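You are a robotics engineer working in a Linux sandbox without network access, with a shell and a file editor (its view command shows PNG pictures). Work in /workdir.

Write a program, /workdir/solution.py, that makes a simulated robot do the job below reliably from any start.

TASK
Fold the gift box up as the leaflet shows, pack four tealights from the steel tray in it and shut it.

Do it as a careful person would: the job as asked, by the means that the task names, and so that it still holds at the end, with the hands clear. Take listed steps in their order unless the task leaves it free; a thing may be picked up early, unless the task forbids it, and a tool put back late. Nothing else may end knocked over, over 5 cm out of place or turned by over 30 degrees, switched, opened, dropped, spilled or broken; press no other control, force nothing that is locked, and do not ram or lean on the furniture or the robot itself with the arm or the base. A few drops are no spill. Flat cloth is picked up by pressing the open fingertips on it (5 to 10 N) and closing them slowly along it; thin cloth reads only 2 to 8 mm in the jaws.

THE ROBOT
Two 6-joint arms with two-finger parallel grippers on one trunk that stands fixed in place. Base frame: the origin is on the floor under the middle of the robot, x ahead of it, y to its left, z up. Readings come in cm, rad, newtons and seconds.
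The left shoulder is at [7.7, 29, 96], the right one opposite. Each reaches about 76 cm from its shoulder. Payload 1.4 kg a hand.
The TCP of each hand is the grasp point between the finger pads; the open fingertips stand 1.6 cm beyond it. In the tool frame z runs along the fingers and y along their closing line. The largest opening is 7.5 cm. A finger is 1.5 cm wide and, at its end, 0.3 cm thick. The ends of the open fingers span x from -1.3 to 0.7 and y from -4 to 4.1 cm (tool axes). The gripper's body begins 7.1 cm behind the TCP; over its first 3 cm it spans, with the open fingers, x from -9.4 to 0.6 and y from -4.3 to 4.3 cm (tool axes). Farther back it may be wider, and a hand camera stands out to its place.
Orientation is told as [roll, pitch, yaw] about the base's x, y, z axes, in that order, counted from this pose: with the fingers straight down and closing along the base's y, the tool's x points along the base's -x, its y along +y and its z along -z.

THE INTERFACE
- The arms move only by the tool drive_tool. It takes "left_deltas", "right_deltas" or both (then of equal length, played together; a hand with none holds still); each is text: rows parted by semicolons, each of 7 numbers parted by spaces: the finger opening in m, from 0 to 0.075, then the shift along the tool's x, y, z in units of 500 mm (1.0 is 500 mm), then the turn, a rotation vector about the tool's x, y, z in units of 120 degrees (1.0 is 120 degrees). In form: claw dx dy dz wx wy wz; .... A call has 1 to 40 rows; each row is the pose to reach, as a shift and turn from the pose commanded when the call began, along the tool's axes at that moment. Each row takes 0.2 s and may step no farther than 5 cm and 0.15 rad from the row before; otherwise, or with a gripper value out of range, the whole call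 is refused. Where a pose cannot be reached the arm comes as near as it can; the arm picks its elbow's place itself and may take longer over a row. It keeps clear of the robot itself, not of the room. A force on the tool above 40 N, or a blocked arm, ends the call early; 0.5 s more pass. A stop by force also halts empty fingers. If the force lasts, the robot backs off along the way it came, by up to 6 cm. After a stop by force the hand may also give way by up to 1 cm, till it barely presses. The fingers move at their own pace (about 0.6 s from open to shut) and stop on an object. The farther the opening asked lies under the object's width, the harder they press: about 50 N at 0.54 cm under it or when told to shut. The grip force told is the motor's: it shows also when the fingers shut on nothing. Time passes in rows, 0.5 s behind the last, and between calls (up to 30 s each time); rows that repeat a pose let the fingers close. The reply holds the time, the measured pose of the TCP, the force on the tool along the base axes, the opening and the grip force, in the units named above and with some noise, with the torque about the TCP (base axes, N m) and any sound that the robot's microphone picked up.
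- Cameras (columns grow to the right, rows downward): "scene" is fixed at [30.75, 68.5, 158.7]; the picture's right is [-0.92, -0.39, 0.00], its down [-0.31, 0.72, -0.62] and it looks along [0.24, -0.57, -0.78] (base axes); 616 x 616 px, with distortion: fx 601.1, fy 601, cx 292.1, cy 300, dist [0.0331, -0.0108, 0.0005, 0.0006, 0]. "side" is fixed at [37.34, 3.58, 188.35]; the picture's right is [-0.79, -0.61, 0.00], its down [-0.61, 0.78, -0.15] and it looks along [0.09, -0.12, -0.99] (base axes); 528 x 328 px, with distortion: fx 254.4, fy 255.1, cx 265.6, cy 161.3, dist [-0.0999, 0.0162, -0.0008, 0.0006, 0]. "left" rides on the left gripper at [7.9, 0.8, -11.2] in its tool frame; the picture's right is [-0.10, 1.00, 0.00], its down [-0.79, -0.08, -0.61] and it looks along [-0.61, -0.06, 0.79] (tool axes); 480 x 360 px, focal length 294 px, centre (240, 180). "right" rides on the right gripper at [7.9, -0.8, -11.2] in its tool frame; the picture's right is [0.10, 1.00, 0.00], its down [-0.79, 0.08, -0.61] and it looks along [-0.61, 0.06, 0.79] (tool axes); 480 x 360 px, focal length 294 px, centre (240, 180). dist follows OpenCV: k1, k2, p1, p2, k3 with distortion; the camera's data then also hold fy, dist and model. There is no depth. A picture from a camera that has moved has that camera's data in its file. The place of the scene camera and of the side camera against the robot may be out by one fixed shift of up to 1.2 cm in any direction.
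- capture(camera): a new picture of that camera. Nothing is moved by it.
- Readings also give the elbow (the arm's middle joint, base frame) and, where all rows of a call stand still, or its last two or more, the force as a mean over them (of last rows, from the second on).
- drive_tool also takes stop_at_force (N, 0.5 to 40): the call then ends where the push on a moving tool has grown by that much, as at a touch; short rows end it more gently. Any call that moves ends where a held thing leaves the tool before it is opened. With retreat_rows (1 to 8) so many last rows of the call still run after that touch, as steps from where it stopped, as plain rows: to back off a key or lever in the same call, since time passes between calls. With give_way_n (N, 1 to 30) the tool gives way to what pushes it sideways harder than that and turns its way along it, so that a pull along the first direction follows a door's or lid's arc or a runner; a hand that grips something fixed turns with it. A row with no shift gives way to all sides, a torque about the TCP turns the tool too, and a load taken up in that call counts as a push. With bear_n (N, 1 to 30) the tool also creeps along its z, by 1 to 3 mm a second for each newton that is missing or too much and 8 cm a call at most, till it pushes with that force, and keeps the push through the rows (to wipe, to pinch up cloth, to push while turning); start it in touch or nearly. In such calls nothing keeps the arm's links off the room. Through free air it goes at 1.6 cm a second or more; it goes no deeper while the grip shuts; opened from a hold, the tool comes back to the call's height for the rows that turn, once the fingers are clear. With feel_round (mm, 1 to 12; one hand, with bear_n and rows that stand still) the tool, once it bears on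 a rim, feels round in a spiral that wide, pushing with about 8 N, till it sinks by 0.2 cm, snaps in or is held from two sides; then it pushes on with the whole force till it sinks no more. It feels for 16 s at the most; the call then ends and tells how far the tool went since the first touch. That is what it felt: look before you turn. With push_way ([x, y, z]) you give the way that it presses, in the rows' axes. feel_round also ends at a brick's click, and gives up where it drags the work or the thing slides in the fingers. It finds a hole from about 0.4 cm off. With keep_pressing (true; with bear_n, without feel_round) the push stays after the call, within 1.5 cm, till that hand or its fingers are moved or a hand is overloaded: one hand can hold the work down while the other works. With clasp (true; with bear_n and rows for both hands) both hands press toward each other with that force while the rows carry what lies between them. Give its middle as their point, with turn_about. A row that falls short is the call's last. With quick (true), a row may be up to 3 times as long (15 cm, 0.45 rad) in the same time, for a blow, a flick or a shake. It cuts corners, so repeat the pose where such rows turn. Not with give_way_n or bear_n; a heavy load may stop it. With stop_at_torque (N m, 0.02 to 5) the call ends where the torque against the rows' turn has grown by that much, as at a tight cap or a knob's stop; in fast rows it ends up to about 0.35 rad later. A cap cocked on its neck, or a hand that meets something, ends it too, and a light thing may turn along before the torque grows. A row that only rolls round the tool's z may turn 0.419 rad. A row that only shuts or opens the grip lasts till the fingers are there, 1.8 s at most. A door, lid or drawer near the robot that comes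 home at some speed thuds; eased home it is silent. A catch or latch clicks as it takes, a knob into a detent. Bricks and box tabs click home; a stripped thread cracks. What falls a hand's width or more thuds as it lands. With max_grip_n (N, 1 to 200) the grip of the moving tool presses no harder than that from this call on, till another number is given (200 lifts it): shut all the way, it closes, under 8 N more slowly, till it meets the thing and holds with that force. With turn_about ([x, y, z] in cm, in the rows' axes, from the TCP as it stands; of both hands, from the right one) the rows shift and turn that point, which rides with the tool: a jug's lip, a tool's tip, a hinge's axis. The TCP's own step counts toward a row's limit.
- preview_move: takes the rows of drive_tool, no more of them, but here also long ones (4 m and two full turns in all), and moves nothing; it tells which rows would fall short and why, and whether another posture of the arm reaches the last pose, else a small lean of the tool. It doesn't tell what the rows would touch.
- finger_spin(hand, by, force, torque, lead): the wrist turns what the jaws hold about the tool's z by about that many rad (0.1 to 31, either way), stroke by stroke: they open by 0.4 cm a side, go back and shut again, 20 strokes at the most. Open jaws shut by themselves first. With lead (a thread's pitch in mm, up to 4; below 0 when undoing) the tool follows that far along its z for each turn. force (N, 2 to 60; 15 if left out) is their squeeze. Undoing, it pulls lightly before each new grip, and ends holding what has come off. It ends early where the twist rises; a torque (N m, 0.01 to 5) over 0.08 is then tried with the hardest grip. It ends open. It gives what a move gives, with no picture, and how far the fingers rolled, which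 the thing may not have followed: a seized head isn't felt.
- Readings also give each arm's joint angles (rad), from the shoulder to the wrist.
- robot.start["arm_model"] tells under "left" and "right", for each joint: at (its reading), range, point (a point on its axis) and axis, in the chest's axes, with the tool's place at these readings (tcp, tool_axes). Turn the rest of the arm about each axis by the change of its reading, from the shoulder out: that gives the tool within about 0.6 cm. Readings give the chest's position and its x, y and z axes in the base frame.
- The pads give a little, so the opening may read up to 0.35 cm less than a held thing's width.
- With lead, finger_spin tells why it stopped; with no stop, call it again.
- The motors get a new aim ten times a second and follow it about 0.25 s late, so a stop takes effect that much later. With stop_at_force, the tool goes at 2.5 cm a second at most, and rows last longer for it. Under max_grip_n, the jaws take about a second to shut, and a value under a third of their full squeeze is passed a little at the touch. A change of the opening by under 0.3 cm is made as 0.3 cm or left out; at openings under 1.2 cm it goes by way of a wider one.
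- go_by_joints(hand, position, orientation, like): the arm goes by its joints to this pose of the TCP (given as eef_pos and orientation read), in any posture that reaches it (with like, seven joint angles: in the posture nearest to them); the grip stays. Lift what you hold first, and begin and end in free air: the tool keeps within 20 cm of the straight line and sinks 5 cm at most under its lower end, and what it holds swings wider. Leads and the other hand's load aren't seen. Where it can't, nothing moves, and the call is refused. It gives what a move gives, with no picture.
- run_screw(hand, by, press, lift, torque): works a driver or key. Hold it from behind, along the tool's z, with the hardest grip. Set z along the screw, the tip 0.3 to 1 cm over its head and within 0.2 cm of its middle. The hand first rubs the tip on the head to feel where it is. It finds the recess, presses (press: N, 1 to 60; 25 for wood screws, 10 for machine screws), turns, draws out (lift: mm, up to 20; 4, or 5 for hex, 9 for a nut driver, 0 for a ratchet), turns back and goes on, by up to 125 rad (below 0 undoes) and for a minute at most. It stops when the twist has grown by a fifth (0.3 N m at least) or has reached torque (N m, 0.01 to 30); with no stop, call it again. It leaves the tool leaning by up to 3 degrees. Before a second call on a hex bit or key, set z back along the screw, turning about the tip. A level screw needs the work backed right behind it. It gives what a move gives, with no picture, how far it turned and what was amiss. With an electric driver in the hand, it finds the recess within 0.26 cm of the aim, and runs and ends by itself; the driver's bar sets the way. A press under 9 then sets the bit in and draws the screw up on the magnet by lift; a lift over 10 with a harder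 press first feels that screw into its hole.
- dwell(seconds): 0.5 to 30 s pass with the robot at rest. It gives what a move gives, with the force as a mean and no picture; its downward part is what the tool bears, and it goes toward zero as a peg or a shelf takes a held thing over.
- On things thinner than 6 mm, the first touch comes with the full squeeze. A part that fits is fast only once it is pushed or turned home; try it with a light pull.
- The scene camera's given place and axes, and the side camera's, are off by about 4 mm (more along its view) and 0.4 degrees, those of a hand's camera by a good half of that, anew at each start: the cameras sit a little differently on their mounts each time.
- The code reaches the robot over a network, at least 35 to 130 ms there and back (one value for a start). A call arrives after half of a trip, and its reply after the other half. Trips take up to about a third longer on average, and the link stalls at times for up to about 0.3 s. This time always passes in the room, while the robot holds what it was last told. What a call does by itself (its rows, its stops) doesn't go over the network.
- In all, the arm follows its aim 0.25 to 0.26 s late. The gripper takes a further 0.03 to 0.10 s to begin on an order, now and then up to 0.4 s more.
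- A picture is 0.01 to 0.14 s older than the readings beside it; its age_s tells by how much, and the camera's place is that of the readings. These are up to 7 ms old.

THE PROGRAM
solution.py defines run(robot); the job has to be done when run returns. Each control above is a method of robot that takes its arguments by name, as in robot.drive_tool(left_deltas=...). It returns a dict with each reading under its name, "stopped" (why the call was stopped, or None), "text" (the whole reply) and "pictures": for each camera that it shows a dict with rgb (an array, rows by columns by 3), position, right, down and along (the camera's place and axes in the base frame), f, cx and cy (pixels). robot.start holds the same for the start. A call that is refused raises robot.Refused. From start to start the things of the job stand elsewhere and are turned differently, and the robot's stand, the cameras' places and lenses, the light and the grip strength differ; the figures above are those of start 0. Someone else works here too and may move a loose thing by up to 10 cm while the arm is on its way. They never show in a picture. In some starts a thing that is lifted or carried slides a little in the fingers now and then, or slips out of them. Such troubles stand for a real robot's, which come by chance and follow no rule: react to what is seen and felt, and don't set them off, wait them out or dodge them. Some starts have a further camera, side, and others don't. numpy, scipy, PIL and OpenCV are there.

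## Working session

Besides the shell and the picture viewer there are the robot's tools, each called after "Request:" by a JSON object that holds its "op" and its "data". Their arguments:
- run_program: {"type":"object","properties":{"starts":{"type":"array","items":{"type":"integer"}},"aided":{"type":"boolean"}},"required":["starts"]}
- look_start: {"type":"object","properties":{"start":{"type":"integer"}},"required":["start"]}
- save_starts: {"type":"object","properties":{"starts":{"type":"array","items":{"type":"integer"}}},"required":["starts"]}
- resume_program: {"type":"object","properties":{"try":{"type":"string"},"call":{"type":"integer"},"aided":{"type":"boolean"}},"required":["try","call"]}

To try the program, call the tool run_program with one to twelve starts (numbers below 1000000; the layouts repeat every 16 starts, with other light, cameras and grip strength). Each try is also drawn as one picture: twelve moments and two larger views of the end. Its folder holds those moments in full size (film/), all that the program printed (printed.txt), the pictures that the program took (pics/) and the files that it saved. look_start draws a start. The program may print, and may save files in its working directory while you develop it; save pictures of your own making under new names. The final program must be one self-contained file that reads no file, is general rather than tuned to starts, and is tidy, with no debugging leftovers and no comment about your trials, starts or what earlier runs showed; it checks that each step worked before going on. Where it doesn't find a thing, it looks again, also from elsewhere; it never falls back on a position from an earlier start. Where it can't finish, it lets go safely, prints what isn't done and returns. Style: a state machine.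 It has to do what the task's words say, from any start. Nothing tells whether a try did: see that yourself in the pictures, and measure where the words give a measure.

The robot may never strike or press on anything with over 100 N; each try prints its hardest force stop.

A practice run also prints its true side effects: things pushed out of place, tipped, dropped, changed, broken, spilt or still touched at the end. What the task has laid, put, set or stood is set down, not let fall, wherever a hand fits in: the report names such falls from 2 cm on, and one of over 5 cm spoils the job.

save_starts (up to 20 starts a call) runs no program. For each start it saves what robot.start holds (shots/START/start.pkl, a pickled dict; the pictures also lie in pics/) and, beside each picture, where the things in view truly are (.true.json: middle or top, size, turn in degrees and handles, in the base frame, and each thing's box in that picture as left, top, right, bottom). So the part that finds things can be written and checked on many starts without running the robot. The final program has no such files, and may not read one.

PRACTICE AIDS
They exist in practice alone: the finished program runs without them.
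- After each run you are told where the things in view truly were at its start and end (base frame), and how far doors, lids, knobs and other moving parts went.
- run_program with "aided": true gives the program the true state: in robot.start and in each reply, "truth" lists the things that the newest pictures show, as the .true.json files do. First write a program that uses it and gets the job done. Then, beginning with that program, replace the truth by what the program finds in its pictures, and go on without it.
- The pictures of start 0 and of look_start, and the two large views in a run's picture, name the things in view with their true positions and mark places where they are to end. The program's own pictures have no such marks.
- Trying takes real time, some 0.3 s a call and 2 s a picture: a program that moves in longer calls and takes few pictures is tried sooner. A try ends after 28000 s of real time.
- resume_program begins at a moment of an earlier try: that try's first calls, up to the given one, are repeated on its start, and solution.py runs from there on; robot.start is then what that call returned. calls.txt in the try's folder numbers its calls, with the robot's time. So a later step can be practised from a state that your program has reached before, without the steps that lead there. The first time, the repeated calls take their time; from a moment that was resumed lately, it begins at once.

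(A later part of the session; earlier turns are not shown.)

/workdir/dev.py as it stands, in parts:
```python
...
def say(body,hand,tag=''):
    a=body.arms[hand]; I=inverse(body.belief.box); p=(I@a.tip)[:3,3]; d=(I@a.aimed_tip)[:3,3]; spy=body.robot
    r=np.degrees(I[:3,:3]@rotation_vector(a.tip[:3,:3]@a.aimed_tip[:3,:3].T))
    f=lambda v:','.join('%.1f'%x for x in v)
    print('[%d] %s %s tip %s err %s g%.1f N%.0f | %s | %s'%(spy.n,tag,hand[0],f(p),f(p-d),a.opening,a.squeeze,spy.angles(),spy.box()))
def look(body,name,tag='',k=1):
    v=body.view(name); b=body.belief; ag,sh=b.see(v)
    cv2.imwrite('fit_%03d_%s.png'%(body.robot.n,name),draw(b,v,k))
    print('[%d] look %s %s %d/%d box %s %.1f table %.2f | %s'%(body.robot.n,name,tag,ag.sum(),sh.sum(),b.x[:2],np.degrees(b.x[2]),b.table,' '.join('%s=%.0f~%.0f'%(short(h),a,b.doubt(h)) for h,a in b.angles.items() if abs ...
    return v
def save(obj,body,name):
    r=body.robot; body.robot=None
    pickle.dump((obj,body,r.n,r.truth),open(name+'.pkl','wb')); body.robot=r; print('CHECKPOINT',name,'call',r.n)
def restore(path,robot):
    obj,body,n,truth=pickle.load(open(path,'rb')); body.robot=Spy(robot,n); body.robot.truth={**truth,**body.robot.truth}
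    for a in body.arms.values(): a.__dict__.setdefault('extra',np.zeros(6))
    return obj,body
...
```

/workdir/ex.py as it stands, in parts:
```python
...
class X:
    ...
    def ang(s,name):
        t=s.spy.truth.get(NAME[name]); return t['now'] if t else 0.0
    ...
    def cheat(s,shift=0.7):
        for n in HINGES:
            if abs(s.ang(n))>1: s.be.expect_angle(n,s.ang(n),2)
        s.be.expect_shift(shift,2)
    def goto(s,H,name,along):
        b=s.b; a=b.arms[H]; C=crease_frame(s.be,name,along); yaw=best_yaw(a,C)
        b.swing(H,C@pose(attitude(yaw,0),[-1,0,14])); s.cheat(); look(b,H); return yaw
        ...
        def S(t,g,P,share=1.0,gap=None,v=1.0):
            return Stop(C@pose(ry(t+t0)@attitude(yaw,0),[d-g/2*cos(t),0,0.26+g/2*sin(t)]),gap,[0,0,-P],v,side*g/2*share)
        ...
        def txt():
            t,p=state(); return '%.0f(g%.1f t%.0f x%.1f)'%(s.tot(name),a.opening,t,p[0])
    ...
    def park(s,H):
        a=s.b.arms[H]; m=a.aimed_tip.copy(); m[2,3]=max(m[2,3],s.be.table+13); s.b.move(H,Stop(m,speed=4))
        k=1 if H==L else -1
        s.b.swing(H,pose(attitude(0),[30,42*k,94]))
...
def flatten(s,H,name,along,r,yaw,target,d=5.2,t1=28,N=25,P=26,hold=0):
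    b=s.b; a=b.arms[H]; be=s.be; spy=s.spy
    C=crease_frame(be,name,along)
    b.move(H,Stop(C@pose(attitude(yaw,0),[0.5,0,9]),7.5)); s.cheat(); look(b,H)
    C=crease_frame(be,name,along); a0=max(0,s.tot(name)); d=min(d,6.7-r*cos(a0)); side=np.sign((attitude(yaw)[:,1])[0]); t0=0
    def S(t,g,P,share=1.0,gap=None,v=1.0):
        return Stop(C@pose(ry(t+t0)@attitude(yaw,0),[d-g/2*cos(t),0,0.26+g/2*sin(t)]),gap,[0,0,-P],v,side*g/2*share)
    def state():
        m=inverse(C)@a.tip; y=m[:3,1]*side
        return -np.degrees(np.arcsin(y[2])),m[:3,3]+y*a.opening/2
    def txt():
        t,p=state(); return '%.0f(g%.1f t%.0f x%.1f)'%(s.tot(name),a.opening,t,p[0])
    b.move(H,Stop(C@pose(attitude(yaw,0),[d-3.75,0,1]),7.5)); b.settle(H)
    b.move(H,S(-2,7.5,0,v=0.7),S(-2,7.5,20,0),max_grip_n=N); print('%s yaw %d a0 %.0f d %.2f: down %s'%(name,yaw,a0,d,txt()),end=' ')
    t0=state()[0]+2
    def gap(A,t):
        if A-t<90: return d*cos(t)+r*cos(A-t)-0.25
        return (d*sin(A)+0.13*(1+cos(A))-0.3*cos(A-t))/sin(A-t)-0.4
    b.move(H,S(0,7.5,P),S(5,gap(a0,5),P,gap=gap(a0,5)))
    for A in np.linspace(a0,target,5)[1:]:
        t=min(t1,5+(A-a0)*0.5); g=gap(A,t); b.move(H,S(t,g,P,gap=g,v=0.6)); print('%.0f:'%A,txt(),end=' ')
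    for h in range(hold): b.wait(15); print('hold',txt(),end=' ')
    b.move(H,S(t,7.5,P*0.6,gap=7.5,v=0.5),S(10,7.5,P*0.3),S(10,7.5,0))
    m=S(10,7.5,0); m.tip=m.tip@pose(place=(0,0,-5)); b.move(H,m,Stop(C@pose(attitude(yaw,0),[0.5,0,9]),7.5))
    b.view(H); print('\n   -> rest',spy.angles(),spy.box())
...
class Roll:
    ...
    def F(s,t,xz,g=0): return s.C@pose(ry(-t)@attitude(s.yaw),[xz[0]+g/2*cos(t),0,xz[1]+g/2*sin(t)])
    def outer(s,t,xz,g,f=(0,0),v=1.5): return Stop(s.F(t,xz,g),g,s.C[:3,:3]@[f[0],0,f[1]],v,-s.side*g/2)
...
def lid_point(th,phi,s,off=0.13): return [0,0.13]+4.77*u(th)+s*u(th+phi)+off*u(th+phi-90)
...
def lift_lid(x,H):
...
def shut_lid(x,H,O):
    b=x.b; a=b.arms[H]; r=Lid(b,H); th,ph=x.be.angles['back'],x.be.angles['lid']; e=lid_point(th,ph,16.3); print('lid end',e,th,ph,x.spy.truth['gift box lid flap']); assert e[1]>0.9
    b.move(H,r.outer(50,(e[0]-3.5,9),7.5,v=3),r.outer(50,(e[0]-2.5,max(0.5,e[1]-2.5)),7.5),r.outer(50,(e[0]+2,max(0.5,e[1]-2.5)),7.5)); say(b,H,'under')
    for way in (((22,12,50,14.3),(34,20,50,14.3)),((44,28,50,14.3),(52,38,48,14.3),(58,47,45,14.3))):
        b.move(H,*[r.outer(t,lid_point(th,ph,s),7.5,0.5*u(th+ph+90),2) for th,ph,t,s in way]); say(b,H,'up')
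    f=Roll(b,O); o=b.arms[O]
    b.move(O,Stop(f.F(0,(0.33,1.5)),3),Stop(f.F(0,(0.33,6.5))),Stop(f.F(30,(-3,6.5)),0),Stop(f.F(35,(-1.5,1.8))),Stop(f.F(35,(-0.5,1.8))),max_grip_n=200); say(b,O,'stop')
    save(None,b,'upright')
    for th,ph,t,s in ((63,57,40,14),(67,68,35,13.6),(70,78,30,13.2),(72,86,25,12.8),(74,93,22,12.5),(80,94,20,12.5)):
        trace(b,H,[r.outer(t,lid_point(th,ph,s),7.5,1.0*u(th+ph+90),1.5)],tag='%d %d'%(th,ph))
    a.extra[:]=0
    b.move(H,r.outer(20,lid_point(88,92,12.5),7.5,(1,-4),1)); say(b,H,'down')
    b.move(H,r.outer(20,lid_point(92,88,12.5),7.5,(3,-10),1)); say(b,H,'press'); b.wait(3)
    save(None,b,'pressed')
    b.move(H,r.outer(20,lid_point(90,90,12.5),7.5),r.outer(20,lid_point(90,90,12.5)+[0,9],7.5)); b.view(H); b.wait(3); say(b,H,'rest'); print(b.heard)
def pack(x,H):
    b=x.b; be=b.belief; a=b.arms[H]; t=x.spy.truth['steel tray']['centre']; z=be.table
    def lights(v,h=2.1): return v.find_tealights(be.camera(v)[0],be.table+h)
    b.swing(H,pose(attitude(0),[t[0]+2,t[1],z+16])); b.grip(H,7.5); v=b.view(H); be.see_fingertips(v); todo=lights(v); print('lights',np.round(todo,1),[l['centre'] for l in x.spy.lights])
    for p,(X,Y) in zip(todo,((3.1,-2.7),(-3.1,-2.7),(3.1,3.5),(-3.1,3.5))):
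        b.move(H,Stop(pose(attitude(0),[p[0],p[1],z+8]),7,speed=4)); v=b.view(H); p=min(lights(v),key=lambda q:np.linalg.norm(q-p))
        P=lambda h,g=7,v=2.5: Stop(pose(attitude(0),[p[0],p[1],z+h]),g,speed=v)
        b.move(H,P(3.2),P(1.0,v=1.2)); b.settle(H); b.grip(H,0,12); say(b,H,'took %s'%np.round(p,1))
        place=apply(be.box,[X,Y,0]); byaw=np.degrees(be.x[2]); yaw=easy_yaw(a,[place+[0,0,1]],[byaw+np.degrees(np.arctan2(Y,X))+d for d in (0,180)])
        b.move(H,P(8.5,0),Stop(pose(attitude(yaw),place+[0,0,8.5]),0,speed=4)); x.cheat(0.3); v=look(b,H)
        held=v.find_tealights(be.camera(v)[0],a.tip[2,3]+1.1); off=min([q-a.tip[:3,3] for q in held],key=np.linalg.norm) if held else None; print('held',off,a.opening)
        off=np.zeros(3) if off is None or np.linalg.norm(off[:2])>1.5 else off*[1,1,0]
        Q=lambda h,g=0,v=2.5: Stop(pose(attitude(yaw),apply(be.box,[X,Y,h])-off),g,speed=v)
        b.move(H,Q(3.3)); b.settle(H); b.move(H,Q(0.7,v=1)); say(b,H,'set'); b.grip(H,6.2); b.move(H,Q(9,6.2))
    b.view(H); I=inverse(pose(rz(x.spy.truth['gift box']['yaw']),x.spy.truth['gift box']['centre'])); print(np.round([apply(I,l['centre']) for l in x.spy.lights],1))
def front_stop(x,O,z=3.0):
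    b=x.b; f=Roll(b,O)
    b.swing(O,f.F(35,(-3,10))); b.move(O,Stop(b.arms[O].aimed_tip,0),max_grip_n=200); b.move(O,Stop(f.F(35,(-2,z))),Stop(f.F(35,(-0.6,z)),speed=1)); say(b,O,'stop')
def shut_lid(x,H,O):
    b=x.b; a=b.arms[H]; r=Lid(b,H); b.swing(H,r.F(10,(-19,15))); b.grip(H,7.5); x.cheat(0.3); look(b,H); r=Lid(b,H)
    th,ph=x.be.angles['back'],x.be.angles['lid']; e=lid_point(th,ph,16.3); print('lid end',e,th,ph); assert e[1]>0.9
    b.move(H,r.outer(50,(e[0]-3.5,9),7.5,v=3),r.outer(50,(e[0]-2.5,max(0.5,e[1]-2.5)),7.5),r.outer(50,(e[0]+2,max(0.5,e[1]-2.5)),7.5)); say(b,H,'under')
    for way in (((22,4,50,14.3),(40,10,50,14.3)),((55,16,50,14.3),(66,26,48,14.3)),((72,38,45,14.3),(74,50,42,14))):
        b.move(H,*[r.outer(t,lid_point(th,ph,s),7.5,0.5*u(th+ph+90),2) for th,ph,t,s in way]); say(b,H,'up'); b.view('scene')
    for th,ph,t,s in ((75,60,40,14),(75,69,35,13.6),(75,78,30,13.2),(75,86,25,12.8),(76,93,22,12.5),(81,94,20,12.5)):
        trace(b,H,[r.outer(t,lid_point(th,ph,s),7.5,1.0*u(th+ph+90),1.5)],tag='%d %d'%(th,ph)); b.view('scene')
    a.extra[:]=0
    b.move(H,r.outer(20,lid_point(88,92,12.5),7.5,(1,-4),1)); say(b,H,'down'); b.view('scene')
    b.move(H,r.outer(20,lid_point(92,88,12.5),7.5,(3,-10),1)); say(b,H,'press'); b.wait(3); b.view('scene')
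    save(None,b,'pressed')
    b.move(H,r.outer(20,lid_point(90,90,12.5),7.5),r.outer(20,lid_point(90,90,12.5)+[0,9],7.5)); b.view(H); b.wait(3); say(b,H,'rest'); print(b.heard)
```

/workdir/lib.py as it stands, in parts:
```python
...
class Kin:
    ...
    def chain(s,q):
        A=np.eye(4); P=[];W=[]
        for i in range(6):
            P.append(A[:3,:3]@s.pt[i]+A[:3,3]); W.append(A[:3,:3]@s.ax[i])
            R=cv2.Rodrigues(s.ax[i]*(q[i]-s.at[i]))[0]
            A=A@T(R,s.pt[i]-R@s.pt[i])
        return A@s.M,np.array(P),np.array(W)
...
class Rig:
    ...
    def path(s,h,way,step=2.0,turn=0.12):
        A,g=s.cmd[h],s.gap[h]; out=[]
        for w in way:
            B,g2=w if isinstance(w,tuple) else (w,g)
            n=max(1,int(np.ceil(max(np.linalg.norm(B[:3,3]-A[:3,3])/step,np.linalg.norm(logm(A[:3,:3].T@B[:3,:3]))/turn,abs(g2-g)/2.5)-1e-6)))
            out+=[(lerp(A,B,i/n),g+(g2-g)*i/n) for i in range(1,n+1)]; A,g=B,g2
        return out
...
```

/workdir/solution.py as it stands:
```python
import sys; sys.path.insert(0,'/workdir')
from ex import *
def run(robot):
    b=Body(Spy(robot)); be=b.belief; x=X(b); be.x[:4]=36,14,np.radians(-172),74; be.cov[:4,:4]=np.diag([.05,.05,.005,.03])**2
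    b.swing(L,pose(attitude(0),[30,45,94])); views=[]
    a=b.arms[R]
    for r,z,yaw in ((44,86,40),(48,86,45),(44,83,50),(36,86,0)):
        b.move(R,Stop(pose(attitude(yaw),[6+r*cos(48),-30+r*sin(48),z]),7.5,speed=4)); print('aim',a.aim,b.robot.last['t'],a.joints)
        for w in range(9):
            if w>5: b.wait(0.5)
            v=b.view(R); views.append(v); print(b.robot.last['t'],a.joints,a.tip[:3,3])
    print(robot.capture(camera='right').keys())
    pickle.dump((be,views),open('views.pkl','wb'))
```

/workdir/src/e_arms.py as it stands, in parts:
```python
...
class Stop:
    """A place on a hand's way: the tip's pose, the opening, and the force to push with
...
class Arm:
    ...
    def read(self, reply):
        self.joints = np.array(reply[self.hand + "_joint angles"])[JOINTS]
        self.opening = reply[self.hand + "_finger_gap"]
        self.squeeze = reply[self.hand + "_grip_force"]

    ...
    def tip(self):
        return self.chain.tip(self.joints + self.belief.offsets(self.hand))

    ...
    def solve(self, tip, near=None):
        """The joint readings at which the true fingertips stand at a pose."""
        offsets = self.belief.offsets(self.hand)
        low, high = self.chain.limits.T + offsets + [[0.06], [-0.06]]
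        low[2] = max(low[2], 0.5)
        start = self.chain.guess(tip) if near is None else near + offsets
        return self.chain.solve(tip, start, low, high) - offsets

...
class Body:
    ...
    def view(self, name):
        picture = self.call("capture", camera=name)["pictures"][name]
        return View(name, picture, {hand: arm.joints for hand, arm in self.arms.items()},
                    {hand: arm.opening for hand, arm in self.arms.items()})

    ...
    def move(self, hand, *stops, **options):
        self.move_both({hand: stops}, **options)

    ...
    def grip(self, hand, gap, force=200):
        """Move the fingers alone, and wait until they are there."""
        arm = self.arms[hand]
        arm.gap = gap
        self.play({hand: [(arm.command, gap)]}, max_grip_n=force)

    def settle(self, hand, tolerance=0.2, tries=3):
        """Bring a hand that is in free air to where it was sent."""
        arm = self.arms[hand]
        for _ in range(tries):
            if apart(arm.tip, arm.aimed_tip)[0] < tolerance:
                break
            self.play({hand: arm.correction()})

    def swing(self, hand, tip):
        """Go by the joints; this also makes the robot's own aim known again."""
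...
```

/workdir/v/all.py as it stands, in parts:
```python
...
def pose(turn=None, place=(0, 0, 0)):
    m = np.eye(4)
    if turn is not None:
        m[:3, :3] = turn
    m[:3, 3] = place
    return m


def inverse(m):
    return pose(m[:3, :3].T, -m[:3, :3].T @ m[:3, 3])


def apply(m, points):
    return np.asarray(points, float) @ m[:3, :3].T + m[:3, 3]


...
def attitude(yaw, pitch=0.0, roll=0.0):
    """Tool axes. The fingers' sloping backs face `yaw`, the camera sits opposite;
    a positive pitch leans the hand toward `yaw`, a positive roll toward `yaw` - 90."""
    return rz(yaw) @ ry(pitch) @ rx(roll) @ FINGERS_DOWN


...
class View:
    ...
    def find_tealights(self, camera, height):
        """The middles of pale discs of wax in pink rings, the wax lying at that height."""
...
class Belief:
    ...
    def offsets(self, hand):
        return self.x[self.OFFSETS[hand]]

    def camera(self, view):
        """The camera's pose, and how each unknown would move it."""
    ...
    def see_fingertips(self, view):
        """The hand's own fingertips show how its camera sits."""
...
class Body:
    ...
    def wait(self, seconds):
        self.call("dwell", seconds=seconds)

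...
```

```bash
cd /workdir; python3 - <<'E'
s=open('src/e_arms.py').read()
s=s.replace("        low[2] = max(low[2], 0.5)\n","        low[2], high[3] = 0.7 + offsets[2], 1.42 + offsets[3]\n")
open('src/e_arms.py','w').write(s)
s=open('ex.py').read()
i=s.index('def pack(x,H):'); j=s.index('def front_stop')
s=s[:i]+'''def pack(x,H):
    b=x.b; be=b.belief; a=b.arms[H]; t=x.spy.truth['steel tray']['centre']; z=be.table
    def lights(v,h=2.1): return v.find_tealights(be.camera(v)[0],be.table+h)
    def at(p,h,back=0,g=7,v=2.5,lean=25):
        o=p-a.chain.points[0]; return Stop(pose(attitude(np.degrees(np.arctan2(o[1],o[0])),-lean),[p[0],p[1],z+h])@pose(place=(0,0,-back)),g,speed=v)
    b.swing(H,at(np.array(t)-[5,0,0],20,lean=0).tip); b.grip(H,7.5); v=b.view(H); be.see_fingertips(v); todo=lights(v); print('lights',np.round(todo,1),[l['centre'] for l in x.spy.lights])
    for p,(X,Y) in zip(todo,((-3.1,-2.7),(3.1,-2.7),(-3.1,3.5),(3.1,3.5))):
        b.move(H,at(p,1,11,v=4)); v=b.view(H); p=min(lights(v),key=lambda q:np.linalg.norm(q-p))
        b.move(H,at(p,1,2.8),at(p,1,-0.2,v=1.2)); b.settle(H); b.grip(H,0,12); say(b,H,'took %s'%np.round(p,1))
        place=apply(be.box,[X,Y,0])
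        b.move(H,at(p,11,g=0),at(place,1,11,g=0,v=4)); x.cheat(0.3); v=look(b,H)
        held=v.find_tealights(be.camera(v)[0],a.tip[2,3]+1.3); off=min([q-a.tip[:3,3] for q in held],key=np.linalg.norm) if held else None; print('held',off,a.opening,a.joints)
        off=np.zeros(3) if off is None or np.linalg.norm(off[:2])>1.5 else off*[1,1,0]
        place=apply(be.box,[X,Y,0])-off
        b.move(H,at(place,6.8,0,0),at(place,3.4,0,0)); b.settle(H); b.move(H,at(place,0.55,0,0,v=1)); say(b,H,'set'); b.grip(H,6.2); b.move(H,at(place,11,0,6.2))
    b.view(H); I=inverse(pose(rz(x.spy.truth['gift box']['yaw']),x.spy.truth['gift box']['centre'])); print(np.round([apply(I,l['centre']) for l in x.spy.lights],1))
'''+s[j:]
open('ex.py','w').write(s)
E
cp runs/048_start4/solution.py solution.py
```

```text
(no output)
```

Request:
{"op": "resume_program", "data": {"try": "044_start4", "call": 595, "aided": true}}

```text
start 4: the program crashed; ended at 1052 s after 23 calls; force stops 0; side effects: gift tray was pushed out of place; picture: runs/051_start4/film.png
truly, at the start (base frame, cm): gift box middle [36.0, 14.0, 74.1], turned -172.0 degrees; tealight middle [29.7, -34.6, 75.4], turned 81.0 degrees; gift box inside top [36.0, 13.8, 74.3], turned -172.0 degrees; tealight middle [41.8, -36.0, 75.4], turned 61.0 degrees; tealight middle [35.9, -29.2, 75.4], turned 101.0 degrees; tealight middle [35.6, -41.4, 75.4], turned 41.0 degrees; steel tray middle [35.7, -35.3, 74.6], turned -139.0 degrees; gift box right lid wing middle [29.5, -9.1, 74.1], turned to 0.0 degrees (shut 90.0, open 0.0); gift box right back ear middle [27.1, 1.6, 74.1], turned to 0.0 degrees (shut 90.0, open 0.0); gift box lid middle [39.0, -7.5, 74.1], turned to 0.0 degrees (shut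 90.0, open 0.0); gift box back wall middle [37.5, 3.0, 74.1], turned to -0.0 degrees (shut 90.0, open 0.0); gift box right side middle [25.5, 12.5, 74.1], turned to 0.0 degrees (shut 90.0, open 0.0); gift box lid flap middle [40.4, -17.5, 74.1], turned to 0.0 degrees (shut 90.0, open 0.0); gift box left lid wing middle [48.5, -6.5, 74.1], turned to 0.0 degrees (shut 90.0, open 0.0); gift box left back ear middle [47.9, 4.5, 74.1], turned to 0.0 degrees (shut 90.0, open 0.0); gift box right front ear middle [24.0, 23.6, 74.1], turned to -0.0 degrees (shut 90.0, open 0.0)
truly, at the end (base frame, cm): gift box middle [39.6, 2.5, 74.1], turned -180.0 degrees; tealight middle [30.2, -46.0, 75.4], turned 85.0 degrees; gift box inside top [39.6, 2.4, 74.3], turned -180.0 degrees; tealight middle [42.3, -46.6, 75.4], turned 65.0 degrees; tealight middle [35.9, -40.2, 75.4], turned 105.0 degrees; tealight middle [36.5, -52.4, 75.4], turned 45.0 degrees; steel tray middle [36.2, -46.3, 74.6], turned -135.0 degrees; gift box lid flap middle [39.8, -26.8, 78.3], turned to 92.3 degrees (shut 90.0, open 0.0); gift box right lid wing middle [31.7, -19.2, 77.4], turned to 78.7 degrees (shut 90.0, open 0.0); gift box lid middle [39.7, -19.0, 75.5], turned to -1.7 degrees (shut 90.0, open 0.0); gift box left lid wing middle [47.5, -19.1, 77.4], turned to 86.1 degrees (shut 90.0, open 0.0); gift box wall top middle [39.5, 10.9, 79.0], turned to 80.8 degrees (shut 90.0, open 0.0); gift box front wall middle [39.5, 11.2, 76.6], turned to 89.5 degrees (shut 90.0, open 0.0); gift box inner wall middle [39.5, 10.5, 76.7], turned to 98.3 degrees (shut 90.0, open 0.0); cloth middle [57.6, 60.2, 76.6], its own corners [[57.3, 60.3, 74.1], [53.3, 69.5, 75.0], [52.5, 55.2, 75.5], [52.1, 49.9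, 74.1]], 20% lying open; gift box back wall middle [39.7, -8.5, 74.5], turned to 7.3 degrees (shut 90.0, open 0.0)
truly, parts that move: gift box right lid wing turns from 90 (shut) to 0 (open) degrees: 0 at the start, 0 to 78.8 on the way, 78.7 at the end; gift box right back ear turns from 90 (shut) to 0 (open) degrees: 0 at the start, 0 to 90.2 on the way, 90.2 at the end; gift box lid turns from 90 (shut) to 0 (open) degrees: 0 at the start, -1.7 to 14.8 on the way, -1.7 at the end; gift box back wall turns from 90 (shut) to 0 (open) degrees: -0 at the start, -0 to 7.3 on the way, 7.3 at the end; gift box right side turns from 90 (shut) to 0 (open) degrees: 0 at the start, 0 to 88.8 on the way, 88.8 at the end; gift box lid flap turns from 90 (shut) to 0 (open) degrees: 0 at the start, 0 to 92.7 on the way, 92.3 at the end; gift box left lid wing turns from 90 (shut) to 0 (open) degrees: 0 at the start, 0 to 86.1 on the way, 86.1 at the end; gift box left back ear turns from 90 (shut) to 0 (open) degrees: 0 at the start, 0 to 87.9 on the way, 87.9 at the end
Traceback (most recent call last):
  File "solution.py", line 8, in run
    pack(x,R); front_stop(x,L); save(None,b,'packed')
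    ~~~~^^^^^
  File "/workdir/ex.py", line 300, in pack
    b.move(H,at(p,1,2.8),at(p,1,-0.2,v=1.2)); b.settle(H); b.grip(H,0,12); say(b,H,'took %s'%np.round(p,1))
    ~~~~~~^^^^^^^^^^^^^^^^^^^^^^^^^^^^^^^^^^
  File "/workdir/v/all.py", line 768, in move
    self.move_both({hand: stops}, **options)
    ~~~~~~~~~~~~~~^^^^^^^^^^^^^^^^^^^^^^^^^^
  File "/workdir/v/all.py", line 771, in move_both
    self.play({hand: self.arms[hand].commands(self.arms[hand].steps(stops))
    ~~~~~~~~~^^^^^^^^^^^^^^^^^^^^^^^^^^^^^^^^^^^^^^^^^^^^^^^^^^^^^^^^^^^^^^
  File "/workdir/v/all.py", line 764, in play
    raise Stopped(stop)
dev.Stopped: stopped in row 7 (right hand): the arm was blocked (hand on the robot's body); the commanded pose is now the measured one
```

```bash
cd /workdir; D=$(ls -d runs/*|tail -1); echo $D; cut -c1-330 $D/log.txt | sed 's/| front=.*//'
```

```text
runs/051_start4
yaw -90
[597] look right  68/100 box [40.45  2.95] -178.8 table 73.97 
[601] gripped r tip 0.1,29.6,1.9 err 0.1,-0.0,0.1 g0.2 N20 | w-=86 flap=90 w+=79 | 39.7 2.4 180
[602] lifted r tip 0.1,21.4,16.7 err 0.1,0.8,-0.7 g0.3 N21 | w-=86 lid=15 flap=84 w+=79 | 39.5 2.7 179
[605] let go r tip -0.1,26.0,13.0 err -0.1,0.0,-0.4 g5.0 N0 | w-=86 flap=92 w+=79 | 39.6 2.5 180
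[607] look right  108/124 box [40.49  3.26] -178.5 table 73.97 
lights [[ 31.8 -45.2  76.1]
 [ 37.4 -39.3  76.1]
 [ 38.3 -51.4  76.1]
 [ 43.8 -45.4  76.1]] [[30.2, -46.0, 75.4], [42.3, -46.6, 75.4], [35.9, -40.2, 75.4], [36.5, -52.4, 75.4]]
   [618] !! ["stopped in row 7 (right hand): the arm was blocked (hand on the robot's body); the commanded pose is now the measured one"]
```

```bash
cd /workdir; python3 - <<'E'
s=open('ex.py').read()
s=s.replace('''    def at(p,h,back=0,g=7,v=2.5,lean=25):
        o=p-a.chain.points[0]; return''','''    def at(p,h,back=0,g=7,v=2.5,lean=None):
        o=p-a.chain.points[0]; lean=np.clip((np.hypot(o[0],o[1])-43)*3,0,35)
        return''')
open('ex.py','w').write(s)
E
```

```text
(no output)
```

Request:
{"op": "resume_program", "data": {"try": "044_start4", "call": 595, "aided": true}}

```text
start 4: the program crashed; ended at 1159 s after 105 calls; force stops 1, the hardest at 41 N; side effects: gift tray was pushed out of place; gift front is still touched; gift lid is still touched; picture: runs/052_start4/film.png
truly, at the start (base frame, cm): gift box middle [36.0, 14.0, 74.1], turned -172.0 degrees; tealight middle [29.7, -34.6, 75.4], turned 81.0 degrees; gift box inside top [36.0, 13.8, 74.3], turned -172.0 degrees; tealight middle [41.8, -36.0, 75.4], turned 61.0 degrees; tealight middle [35.9, -29.2, 75.4], turned 101.0 degrees; tealight middle [35.6, -41.4, 75.4], turned 41.0 degrees; steel tray middle [35.7, -35.3, 74.6], turned -139.0 degrees; gift box right lid wing middle [29.5, -9.1, 74.1], turned to 0.0 degrees (shut 90.0, open 0.0); gift box right back ear middle [27.1, 1.6, 74.1], turned to 0.0 degrees (shut 90.0, open 0.0); gift box lid middle [39.0, -7.5, 74.1], turned to 0.0 degrees (shut 90.0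, open 0.0); gift box back wall middle [37.5, 3.0, 74.1], turned to -0.0 degrees (shut 90.0, open 0.0); gift box right side middle [25.5, 12.5, 74.1], turned to 0.0 degrees (shut 90.0, open 0.0); gift box lid flap middle [40.4, -17.5, 74.1], turned to 0.0 degrees (shut 90.0, open 0.0); gift box left lid wing middle [48.5, -6.5, 74.1], turned to 0.0 degrees (shut 90.0, open 0.0); gift box left back ear middle [47.9, 4.5, 74.1], turned to 0.0 degrees (shut 90.0, open 0.0); gift box right front ear middle [24.0, 23.6, 74.1], turned to -0.0 degrees (shut 90.0, open 0.0)
truly, at the end (base frame, cm): gift box middle [39.4, 3.3, 74.1], turned 180.0 degrees; tealight middle [42.7, 6.0, 75.3], turned 163.0 degrees; gift box inside top [39.3, 3.1, 74.3], turned 180.0 degrees; tealight middle [36.4, 6.3, 75.3], turned 171.0 degrees; tealight middle [42.2, -0.3, 75.3], turned 114.0 degrees; tealight middle [36.3, -0.6, 75.3], turned 130.0 degrees; gift box wall top middle [39.4, 11.6, 79.0], turned to 80.6 degrees (shut 90.0, open 0.0); gift box lid flap middle [39.4, 7.1, 89.5], turned to 92.5 degrees (shut 90.0, open 0.0); gift box front wall middle [39.4, 12.0, 76.6], turned to 89.5 degrees (shut 90.0, open 0.0); gift box inner wall middle [39.4, 11.2, 76.7], turned to 98.4 degrees (shut 90.0, open 0.0); gift box lid middle [39.3, 0.2, 85.0], turned to 41.6 degrees (shut 90.0, open 0.0); gift box left lid wing middle [47.2, 1.8, 83.9], turned to 86.1 degrees (shut 90.0, open 0.0); gift box right lid wing middle [31.2, 1.8, 84.0], turned to 74.9 degrees (shut 90.0, open 0.0); gift box left side middle [47.5, 3.2, 76.6], turned to 88.8 degrees (shut 90.0, open 0.0); gift box right side middle [31.1, 3.3, 76.6], turned to 88.3 degrees (shut 90.0, open 0.0); gift box left back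 ear middle [44.9, -4.4, 76.6], turned to 104.1 degrees (shut 90.0, open 0.0)
truly, parts that move: gift box right lid wing turns from 90 (shut) to 0 (open) degrees: 0 at the start, 0 to 78.8 on the way, 74.9 at the end; gift box right back ear turns from 90 (shut) to 0 (open) degrees: 0 at the start, 0 to 90.2 on the way, 90.2 at the end; gift box lid turns from 90 (shut) to 0 (open) degrees: 0 at the start, -1.8 to 42.3 on the way, 41.6 at the end; gift box back wall turns from 90 (shut) to 0 (open) degrees: -0 at the start, -0 to 91 on the way, 91 at the end; gift box right side turns from 90 (shut) to 0 (open) degrees: 0 at the start, 0 to 88.8 on the way, 88.3 at the end; gift box lid flap turns from 90 (shut) to 0 (open) degrees: 0 at the start, 0 to 92.7 on the way, 92.5 at the end; gift box left lid wing turns from 90 (shut) to 0 (open) degrees: 0 at the start, 0 to 86.1 on the way, 86.1 at the end; gift box left back ear turns from 90 (shut) to 0 (open) degrees: 0 at the start, 0 to 104.5 on the way, 104.1 at the end
Traceback (most recent call last):
  File "solution.py", line 9, in run
    shut_lid(x,R,L); b.view('scene')
    ~~~~~~~~^^^^^^^
  File "/workdir/ex.py", line 322, in shut_lid
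    b.move(H,r.outer(20,lid_point(92,88,12.5),7.5,(3,-10),1)); say(b,H,'press'); b.wait(3); b.view('scene')
    ~~~~~~^^^^^^^^^^^^^^^^^^^^^^^^^^^^^^^^^^^^^^^^^^^^^^^^^^^
  File "/workdir/v/all.py", line 768, in move
    self.move_both({hand: stops}, **options)
    ~~~~~~~~~~~~~~^^^^^^^^^^^^^^^^^^^^^^^^^^
  File "/workdir/v/all.py", line 771, in move_both
    self.play({hand: self.arms[hand].commands(self.arms[hand].steps(stops))
    ~~~~~~~~~^^^^^^^^^^^^^^^^^^^^^^^^^^^^^^^^^^^^^^^^^^^^^^^^^^^^^^^^^^^^^^
  File "/workdir/v/all.py", line 764, in play
    raise Stopped(stop)
dev.Stopped: stopped in row 2 (right hand): the force on the tool passed its limit at 41 N (the readings are from after the stop); the commanded pose is now the measured one
```

```bash
cd /workdir; D=$(ls -d runs/*|tail -1); echo $D; cut -c1-330 $D/log.txt | sed 's/| front=.*//'
```

```text
runs/052_start4
yaw -90
[597] look right  67/98 box [40.46  2.95] -178.8 table 73.97 
[601] gripped r tip -0.4,29.6,1.9 err -0.4,-0.1,0.1 g0.2 N20 | w-=86 flap=90 w+=79 | 39.7 2.4 180
[602] lifted r tip 0.0,21.4,16.7 err 0.0,0.8,-0.7 g0.3 N21 | w-=86 lid=15 flap=84 w+=79 | 39.4 2.8 178
[605] let go r tip -0.1,25.9,13.0 err -0.1,-0.0,-0.4 g5.0 N0 | w-=86 flap=92 w+=79 | 39.5 2.6 179
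[607] look right  107/123 box [40.46  3.27] -179.0 table 73.97 
lights [[ 31.8 -45.2  76.1]
 [ 37.4 -39.3  76.1]
 [ 38.3 -51.4  76.1]
 [ 43.8 -45.4  76.1]] [[30.2, -46.0, 75.4], [42.3, -46.6, 75.4], [35.9, -40.2, 75.4], [36.5, -52.4, 75.4]]
[621] took [ 32.  -45.3  76.1] r tip 9.3,48.5,1.1 err -0.0,0.1,0.3 g4.8 N10 | back=7 w-=86 lid=-2 flap=92 w+=79 | 39.4 2.6 180
[623] look right  69/105 box [40.95  3.38] -178.3 table 73.97 
held None 4.76 [0.76 0.56 1.62 0.61 1.59 0.02]
[628] set r tip -3.3,-2.9,1.5 err -0.2,-0.2,0.9 g4.8 N10 | back=7 w-=86? lid=-2 flap=92? w+=79? | 39.4 2.6 180
[636] took [ 37.5 -39.5  76.1] r tip 5.0,42.5,1.0 err 0.3,-0.2,0.2 g4.7 N17 | back=7 w-=86 lid=-2 flap=92 w+=79 | 39.4 2.6 180
[638] look right  75/111 box [40.99  3.5 ] -179.1 table 73.97 
held [0.09 0.17 1.3 ] 4.73 [0.84 0.67 1.36 0.95 1.59 0.01]
[643] set r tip 3.4,-2.6,1.3 err 0.2,-0.0,0.7 g4.7 N12 | back=7 w-=86? lid=-2 flap=92? w+=79 | 39.4 2.6 180
[649] took [ 38.4 -51.5  76.1] r tip 3.3,55.0,0.8 err -0.1,0.1,-0.0 g4.7 N16 | back=7? w-=86 lid=-2 flap=92 w+=79 | 39.4 2.6 180
[651] look right  83/131 box [40.88  3.36] -178.5 table 73.97 
held [0.05 0.19 1.3 ] 4.73 [0.65 0.65 1.4  0.9  1.59 0.01]
[656] set r tip -2.6,3.7,1.0 err 0.4,0.0,0.5 g4.7 N12 | back=7 w-=86? lid=-2 flap=92? w+=79? | 39.4 2.6 180
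[662] took [ 44.3 -45.7  76.1] r tip -2.2,49.3,0.5 err -0.1,0.2,-0.3 g4.8 N15 | back=7 w-=86 lid=-2 flap=92 w+=79 | 39.4 2.6 180
[664] look right  117/165 box [41.02  3.38] -178.9 table 73.97 
held [-0.01  0.13  1.3 ] 4.79 [0.74 0.85 1.06 1.29 1.58 0.01]
[669] set r tip 3.2,3.7,0.7 err 0.2,0.1,0.1 g4.8 N15 | back=7 w-=86? lid=-2 flap=92? w+=79? | 39.4 2.6 180
[[-3.3 -2.8  1.2]
 [ 3.  -3.1  1.2]
 [-2.8  3.5  1.2]
 [ 3.1  3.8  1.2]]
[675] stop l tip 0.1,-9.4,2.9 err 0.1,-0.2,-0.1 g0.0 N45 | back=7 w-=86? lid=-2? flap=92? w+=79 | 39.4 2.6 180
CHECKPOINT packed call 675
[678] look right  98/121 box [40.68  3.52] -179.1 table 73.97 
lid end [-20.97   2.21] 7.055199151749687 -1.354308227271407
[679] under r tip 0.2,25.3,3.0 err 0.2,0.1,-0.4 g7.5 N0 | back=7 w-=86 lid=-2 flap=92 w+=79 | 39.4 2.6 180
[680] up r tip 0.1,19.6,16.5 err 0.1,0.4,-0.4 g7.5 N0 | back=35 w-=86 lid=11 flap=92 w+=79 | 39.3 2.7 180 tilt 2
[682] up r tip -0.0,7.8,21.3 err -0.0,0.1,-0.2 g7.5 N0 | back=34? w-=86 lid=11 flap=92 w+=79 | 39.3 3.1 180
[684] up r tip 0.1,-0.5,18.9 err 0.1,0.1,-0.0 g7.5 N0 | back=90 w-=86 lid=27 flap=92 w+=79 | 39.3 3.1 180
[686] 75 60 [ 0.1 -0.  -0.1] r tip 0.1,-2.9,17.3 err 0.1,-0.1,0.1 g7.5 N0 | back=90 w-=86 lid=40 flap=92 w+=79 | 39.3 3.1 180
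[688] 75 69 [ 0.3  2.2 -2.8] r tip 0.0,-3.5,16.6 err 0.0,0.6,1.6 g7.5 N0 | back=91 w-=86 lid=42 flap=92 w+=78 | 39.3 3.1 180
[690] 75 78 [ 0.3  2.3 -3.2] r tip -0.0,-3.9,16.3 err -0.0,1.2,3.6 g7.5 N0 | back=91 w-=86 lid=42 flap=92 w+=77 | 39.4 3.2 180
[692] 75 86 [ 0.2  2.1 -3.4] r tip -0.0,-4.1,16.0 err -0.0,1.5,5.4 g7.5 N0 | back=91 w-=86 lid=42 flap=92 w+=76 | 39.4 3.2 180
[694] 76 93 [ 0.1  1.9 -3.5] r tip -0.0,-4.2,15.7 err -0.0,1.7,7.0 g7.5 N0 | back=91 w-=86 lid=42 flap=92 w+=76 | 39.4 3.2 180
[696] 81 94 [ 0.1  1.8 -3.6] r tip -0.0,-4.3,15.2 err -0.0,2.3,7.8 g7.5 N0 | back=91 w-=86 lid=42 flap=92 w+=75 | 39.4 3.2 180
[698] down r tip -0.0,-4.5,15.2 err -0.0,2.7,8.8 g7.5 N1 | back=91? w-=86 lid=42 flap=92 w+=75 | 39.4 3.2 180
   [700] !! ['stopped in row 2 (right hand): the force on the tool passed its limit at 41 N (the readings are from after the stop); the commanded pose is now the me']
```

```bash
cd /workdir; cat runs/044_start4/solution.py; grep -v '^\[.*look' runs/044_start4/log.txt | sed 's/-> rest.*\(w+=[0-9]*\).*/-> \1/' | cut -c1-260 | tail -42; grep -h -A1 'side' runs/033_start4/log.txt runs/03[0-2]_start4/log.txt 2>/dev/null | grep -v look | cut -c1-250 | head -30
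```

```text
import sys; sys.path.insert(0,'/workdir')
from ex import *
def run(robot):
    _,b=restore('/workdir/runs/041_start4/rolled.pkl',robot); x=X(b); be=b.belief
    b.robot.only=('be+','be-','back','lid','w+','w-','flap')
    grip_front(x,L)
    a=b.arms[R]; b.move(R,Stop(a.aimed_tip),Stop(pose(place=(0,-2,9))@a.aimed_tip))
    drag_tray(x,(36,-47))
    move_box(x,L,(40,3,180))
    ear_p(x,R,'back ear+'); ear_p(x,R,'back ear-')
    save(None,b,'bears')
    raise_panel(x,R,'wing+',22.5,4.01,160,84)
    raise_panel(x,R,'wing-',22.5,4.01,160,84)
    save(None,b,'wings')
    raise_panel(x,R,'flap',0,3.83,172,95)
    save(None,b,'flap')
[397] e [ 1.3  1.4 -0.2] r tip 3.4,6.5,3.3 err 0.0,0.5,0.1 g3.9 N0 | be+=127 | 39.7 2.7 -179
[398] e [0.7 0.9 0.4] r tip 3.7,4.3,3.2 err -0.9,-0.6,-0.0 g3.9 N0 | be+=156 | 39.7 2.7 -179
[399] e [-0.   0.2  1.1] r tip 3.5,4.2,3.2 err -1.1,-0.7,0.0 g3.9 N0 | be+=155 | 39.7 2.7 -179
[402] rest r tip 3.2,8.9,10.0 err 0.1,0.0,-0.2 g3.9 N0 | be+=90 | 39.7 2.7 -179
back ear- yaw -59.06245327423497 short [0. 0.]
[409] e [-0.5  0.2  1.3] r tip -5.7,13.1,2.5 err -0.4,0.5,-0.7 g3.9 N1 | be-=21 be+=90 | 39.7 2.7 -179
[410] e [-0.5  0.2  2.1] r tip -3.8,11.6,2.8 err 0.0,0.2,-0.4 g3.9 N0 | be-=60 be+=90 | 39.7 2.7 -179
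[411] e [-0.5  0.5  2.4] r tip -3.2,10.1,3.0 err 0.2,0.4,-0.2 g3.9 N0 | be-=88 be+=90 | 39.7 2.7 -179
[412] e [-0.2  0.9  1.3] r tip -3.5,8.5,3.7 err 0.4,0.3,0.5 g3.9 N0 | be-=113 be+=90 | 39.7 2.7 -179
[413] e [0.1 1.1 0.3] r tip -4.5,6.1,3.7 err 0.2,0.1,0.5 g3.9 N0 | be-=150 be+=90 | 39.7 2.7 -179
[414] e [ 0.2  1.4 -0.6] r tip -4.5,6.1,3.7 err 0.1,0.1,0.5 g3.9 N0 | be-=151 be+=90 | 39.7 2.7 -179
[417] rest r tip -3.4,11.0,9.7 err 0.1,0.0,-0.5 g3.9 N0 | be-=88 be+=90 | 39.7 2.7 -179
CHECKPOINT bears call 417
wing+ yaw 90 a0 0 d 2.99: down 0(g7.5 t-0 x2.1) catch 0(g6.0 t1 x2.1) 1(g3.7 t23 x2.3) 
   -> rest be-=88 be+=90 39.7 2.7 -179
wing+ yaw 90 a0 1 d 2.99: down 1(g7.5 t-1 x2.2) catch 1(g6.2 t0 x2.1) 39(g5.6 t24 x2.2) 
   -> w+=15
wing+ yaw 90 a0 15 d 2.83: down 15(g7.5 t-0 x1.9) catch 15(g5.8 t1 x1.9) 30(g5.6 t11 x1.7) 50(g5.3 t23 x2.0) 65(g4.6 t34 x1.9) 59(g3.9 t38 x1.2) 
   -> w+=30
wing+ yaw 90 a0 30 d 3.24: down 30(g7.5 t-1 x2.6) catch 30(g6.2 t0 x2.5) 53(g5.6 t12 x2.4) 93(g3.8 t23 x2.7) 126(g2.1 t30 x2.8) 136(g1.8 t32 x2.9) 
   -> w+=72
wing+ yaw 90 a0 72 d 4.60: down 72(g7.3 t-1 x3.9) 94: 89(g5.1 t18 x4.1) 116: 112(g4.0 t29 x4.3) 138: 134(g3.0 t30 x4.3) 160: 152(g2.1 t30 x4.3) 
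   -> w+=79
wing- yaw -90 a0 0 d 2.99: down 0(g7.5 t-2 x3.2) catch 0(g7.0 t-3 x3.2) 39(g6.5 t18 x3.7) 
   -> w+=79
wing- yaw -90 a0 16 d 2.84: down 16(g7.5 t-2 x3.0) catch 16(g6.7 t-2 x2.9) 33(g6.5 t7 x3.4) 55(g6.0 t18 x3.6) 70(g4.8 t30 x2.9) 62(g3.9 t34 x2.2) 
   -> w+=79
wing- yaw -90 a0 32 d 3.31: down 32(g7.5 t-2 x3.5) catch 32(g6.6 t-2 x3.3) 64(g5.6 t8 x3.6) 106(g3.4 t18 x3.9) 152(g1.7 t24 x4.1) 152(g1.7 t25 x4.1) 
   -> w+=79
wing- yaw -90 a0 82 d 4.60: down 82(g7.5 t-2 x4.7) 101: 111(g4.5 t14 x5.1) 121: 134(g3.6 t23 x5.1) 140: 147(g2.8 t27 x5.2) 160: 159(g2.0 t27 x5.1) 
   -> w+=79
CHECKPOINT wings call 538
flap yaw -90 a0 0 d 3.17: down 0(g7.5 t-2 x3.2) catch 0(g6.7 t-2 x2.9) 38(g6.3 t19 x3.0) 
   -> w+=79
flap yaw -90 a0 14 d 2.99: down 14(g7.5 t-2 x3.1) catch 14(g6.7 t-2 x2.9) 30(g6.5 t6 x3.0) 52(g5.9 t18 x3.0) 71(g5.1 t30 x2.9) 68(g4.3 t34 x1.8) 
   -> w+=79
flap yaw -90 a0 34 d 3.40: down 34(g7.5 t-2 x3.4) catch 40(g6.0 t-2 x3.2) 78(g4.3 t6 x3.2) 102(g3.3 t18 x3.3) 154(g1.7 t21 x3.4)    [577] !! ['stopped in row 3 (right hand): the held thing left the tool; the commanded pose is now the measured one']
153(g1.6 t23 x3.4) 
   -> w+=79
flap yaw -90 a0 87 d 4.60: down 86(g7.3 t-2 x4.8) 108: 128(g4.0 t14 x4.9) 129: 139(g3.3 t25 x5.0) 151: 154(g2.5 t27 x5.0) 172: 172(g1.0 t26 x5.1) 
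   -> w+=79
CHECKPOINT flap call 595
side+ yaw -90 a0 83 d 5.20: down 83(g7.45 N0 t-1 x4.7 P19) 102: 105(g4.93 N0 t16 x4.7 P26) 122: 124(g4.18 N0 t26 x4.8 P25) 141: 137(g3.40 N2 t30 x4.7 P25) 160: 143(g2.35 N5 t32 x3.8 P21) hold 144(g2.24 N4 t33 x3.7 P24) hold 144(g2.24 N4 t33 x3.8 P24)
   -> rest s-=78.8 be+=-8.0 fe+=-8.0 s+=85.9 [36.1, 13.8, 74.2] -171 tilt 0
--
side- yaw 90 a0 79 d 5.20: down 79(g7.45 N0 t-2 x5.2 P18) 97: 98(g5.37 N0 t13 x5.4 P22) 115: 120(g4.35 N0 t22 x5.5 P22) 134: 134(g3.60 N0 t27 x5.5 P22) 152: 140(g2.79 N5 t29 x4.9 P21) hold 140(g2.75 N5 t29 x4.9 P20) hold 140(g2.75 N4 t29 x4.8 P21) 
   -> rest be-=0.7 fe-=0.8 s-=83.7 be+=-8.0 fe+=-8.0? s+=85.8 [36.0, 13.7, 74.2] -171 tilt 0
--
side- yaw 90 a0 68 d 4.95: down 68(g7.48 N0 t-2 x5.0 P18) 88: 83(g6.43 N0 t14 x5.3 P23) 107: 104(g5.17 N0 t23 x5.4 P23) 126: 119(g4.11 N0 t27 x5.3 P23) 145: 133(g3.40 N0 t28 x5.1 P22) hold 133(g3.40 N0 t28 x5.1 P22) hold 133(g3.40 N0 t28 x5.1 P22) 
   -> rest s-=78.9 s+=72.9 [36.0, 13.7, 74.2] -171 tilt 0
--
side+ yaw -90 a0 73 d 5.20: down 73(g7.45 N0 t-1 x4.6 P18) 95: 92(g5.88 N0 t18 x4.6 P26) 116: 112(g4.83 N0 t29 x4.7 P26) 138: 125(g3.91 N0 t30 x4.7 P26) 160: 139(g2.86 N5 t32 x4.3 P25) hold 140(g2.82 N3 t32 x4.3 P25) hold 140(g2.82 N3 t32 x4.3 P25) 
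   -> rest s-=78.8 s+=83.2 [35.9, 13.7, 74.2] -171 tilt 0
```

```bash
cd /workdir; python3 - <<'E'
s=open('ex.py').read()
s=s.replace("    for h in range(hold): b.wait(15); print('hold',txt(),end=' ')\n    b.move(H,S(t,7.5,P*0.6","    if hold: b.wait(hold); print('hold',txt(),end=' ')\n    b.move(H,S(t,7.5,P*0.6")
s=s.replace("(((22,4,50,14.3),(40,10,50,14.3)),((55,16,50,14.3),(66,26,48,14.3)),((72,38,45,14.3),(74,50,42,14)))","(((18,8,50,14.3),(35,11,50,14)),((55,12,50,13.8),(75,14,48,13.5)),((88,24,45,13.2),(90,36,42,13)))")
s=s.replace("((75,60,40,14),(75,69,35,13.6),(75,78,30,13.2),(75,86,25,12.8),(76,93,22,12.5),(81,94,20,12.5))","((90,48,40,13),(89,60,35,13),(86,72,30,13),(83,82,25,13),(83,88,22,13),(85,91,20,13))")
s=s.replace("b.move(H,r.outer(20,lid_point(88,92,12.5),7.5,(1,-4),1))","assert x.ang('lid')>72; b.move(H,r.outer(20,lid_point(88,92,13),7.5,(1,-4),1))").replace("lid_point(92,88,12.5),7.5,(3,-10)","lid_point(91,89,13),7.5,(2,-8)").replace("lid_point(90,90,12.5)","lid_point(90,90,13)")
open('ex.py','w').write(s)
E
cat > solution.py <<'E'
import sys; sys.path.insert(0,'/workdir')
from ex import *
def run(robot):
    _,b=restore('/workdir/runs/044_start4/flap.pkl',robot); x=X(b); be=b.belief
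    b.robot.only=('back','lid','w+','w-','flap','be+','be-')
    for name,along,r,target in (('flap',0,3.83,172),('wing+',22.5,4.01,168),('wing-',22.5,4.01,165)):
        flatten(x,R,name,along,r,x.goto(R,name,along),target,d=4.6,hold=5)
    lift_lid(x,R)
    f=Roll(b,L); b.move(L,Stop(f.F(0,(0.33,1.5)))); b.grip(L,3); b.move(L,Stop(f.F(0,(0.33,10)))); x.park(L)
    pack(x,R); front_stop(x,L); save(None,b,'packed')
    shut_lid(x,R,L); b.view('scene')
E
```

```text
(no output)
```

Request:
{"op": "resume_program", "data": {"try": "044_start4", "call": 595, "aided": true}}

```text
start 4: the program ran to its end; ended at 1247 s after 164 calls; force stops 0; side effects: gift tray was pushed out of place; gift front is still touched; gift lid is still touched; picture: runs/053_start4/film.png
truly, at the start (base frame, cm): gift box middle [36.0, 14.0, 74.1], turned -172.0 degrees; tealight middle [29.7, -34.6, 75.4], turned 81.0 degrees; gift box inside top [36.0, 13.8, 74.3], turned -172.0 degrees; tealight middle [41.8, -36.0, 75.4], turned 61.0 degrees; tealight middle [35.9, -29.2, 75.4], turned 101.0 degrees; tealight middle [35.6, -41.4, 75.4], turned 41.0 degrees; steel tray middle [35.7, -35.3, 74.6], turned -139.0 degrees; gift box right lid wing middle [29.5, -9.1, 74.1], turned to 0.0 degrees (shut 90.0, open 0.0); gift box right back ear middle [27.1, 1.6, 74.1], turned to 0.0 degrees (shut 90.0, open 0.0); gift box lid middle [39.0, -7.5, 74.1], turned to 0.0 degrees (shut 90.0, open 0.0); gift box back wall middle [37.5, 3.0, 74.1], turned to -0.0 degrees (shut 90.0, open 0.0); gift box right side middle [25.5, 12.5, 74.1], turned to 0.0 degrees (shut 90.0, open 0.0); gift box lid flap middle [40.4, -17.5, 74.1], turned to 0.0 degrees (shut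 90.0, open 0.0); gift box left lid wing middle [48.5, -6.5, 74.1], turned to 0.0 degrees (shut 90.0, open 0.0); gift box left back ear middle [47.9, 4.5, 74.1], turned to 0.0 degrees (shut 90.0, open 0.0); gift box right front ear middle [24.0, 23.6, 74.1], turned to -0.0 degrees (shut 90.0, open 0.0)
truly, at the end (base frame, cm): gift box middle [39.5, 3.1, 74.1], turned 180.0 degrees; tealight middle [42.7, 6.0, 75.3], turned 161.0 degrees; gift box inside top [39.5, 3.0, 74.3], turned 180.0 degrees; tealight middle [36.5, 5.9, 75.3], turned 171.0 degrees; tealight middle [42.0, -1.0, 75.3], turned 116.0 degrees; tealight middle [36.4, -0.7, 75.3], turned 130.0 degrees; gift box wall top middle [39.6, 11.5, 79.0], turned to 82.3 degrees (shut 90.0, open 0.0); gift box front wall middle [39.6, 11.8, 76.6], turned to 89.5 degrees (shut 90.0, open 0.0); gift box inner wall middle [39.6, 11.1, 76.7], turned to 96.7 degrees (shut 90.0, open 0.0); gift box lid flap middle [39.6, 8.8, 86.0], turned to 92.5 degrees (shut 90.0, open 0.0); gift box lid middle [39.5, 0.9, 83.3], turned to 62.8 degrees (shut 90.0, open 0.0); gift box right lid wing middle [32.0, 2.2, 81.9], turned to 96.0 degrees (shut 90.0, open 0.0); gift box left side middle [47.7, 3.1, 76.6], turned to 88.8 degrees (shut 90.0, open 0.0); gift box left lid wing middle [46.9, 2.1, 81.9], turned to 98.3 degrees (shut 90.0, open 0.0); gift box right side middle [31.3, 3.2, 76.6], turned to 88.8 degrees (shut 90.0, open 0.0); gift box back wall middle [39.4, -5.8, 76.6], turned to 84.8 degrees (shut 90.0, open 0.0)
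truly, parts that move: gift box right lid wing turns from 90 (shut) to 0 (open) degrees: 0 at the start, 0 to 164.1 on the way, 96 at the end; gift box right back ear turns from 90 (shut) to 0 (open) degrees: 0 at the start, 0 to 90.2 on the way, 90.2 at the end; gift box lid turns from 90 (shut) to 0 (open) degrees: 0 at the start, -2.1 to 74.8 on the way, 62.8 at the end; gift box back wall turns from 90 (shut) to 0 (open) degrees: -0 at the start, -0.7 to 90.6 on the way, 84.8 at the end; gift box right side turns from 90 (shut) to 0 (open) degrees: 0 at the start, 0 to 88.8 on the way, 88.8 at the end; gift box lid flap turns from 90 (shut) to 0 (open) degrees: 0 at the start, 0 to 171.4 on the way, 92.5 at the end; gift box left lid wing turns from 90 (shut) to 0 (open) degrees: 0 at the start, 0 to 166.4 on the way, 98.3 at the end; gift box left back ear turns from 90 (shut) to 0 (open) degrees: 0 at the start, 0 to 89.2 on the way, 89.1 at the end
```

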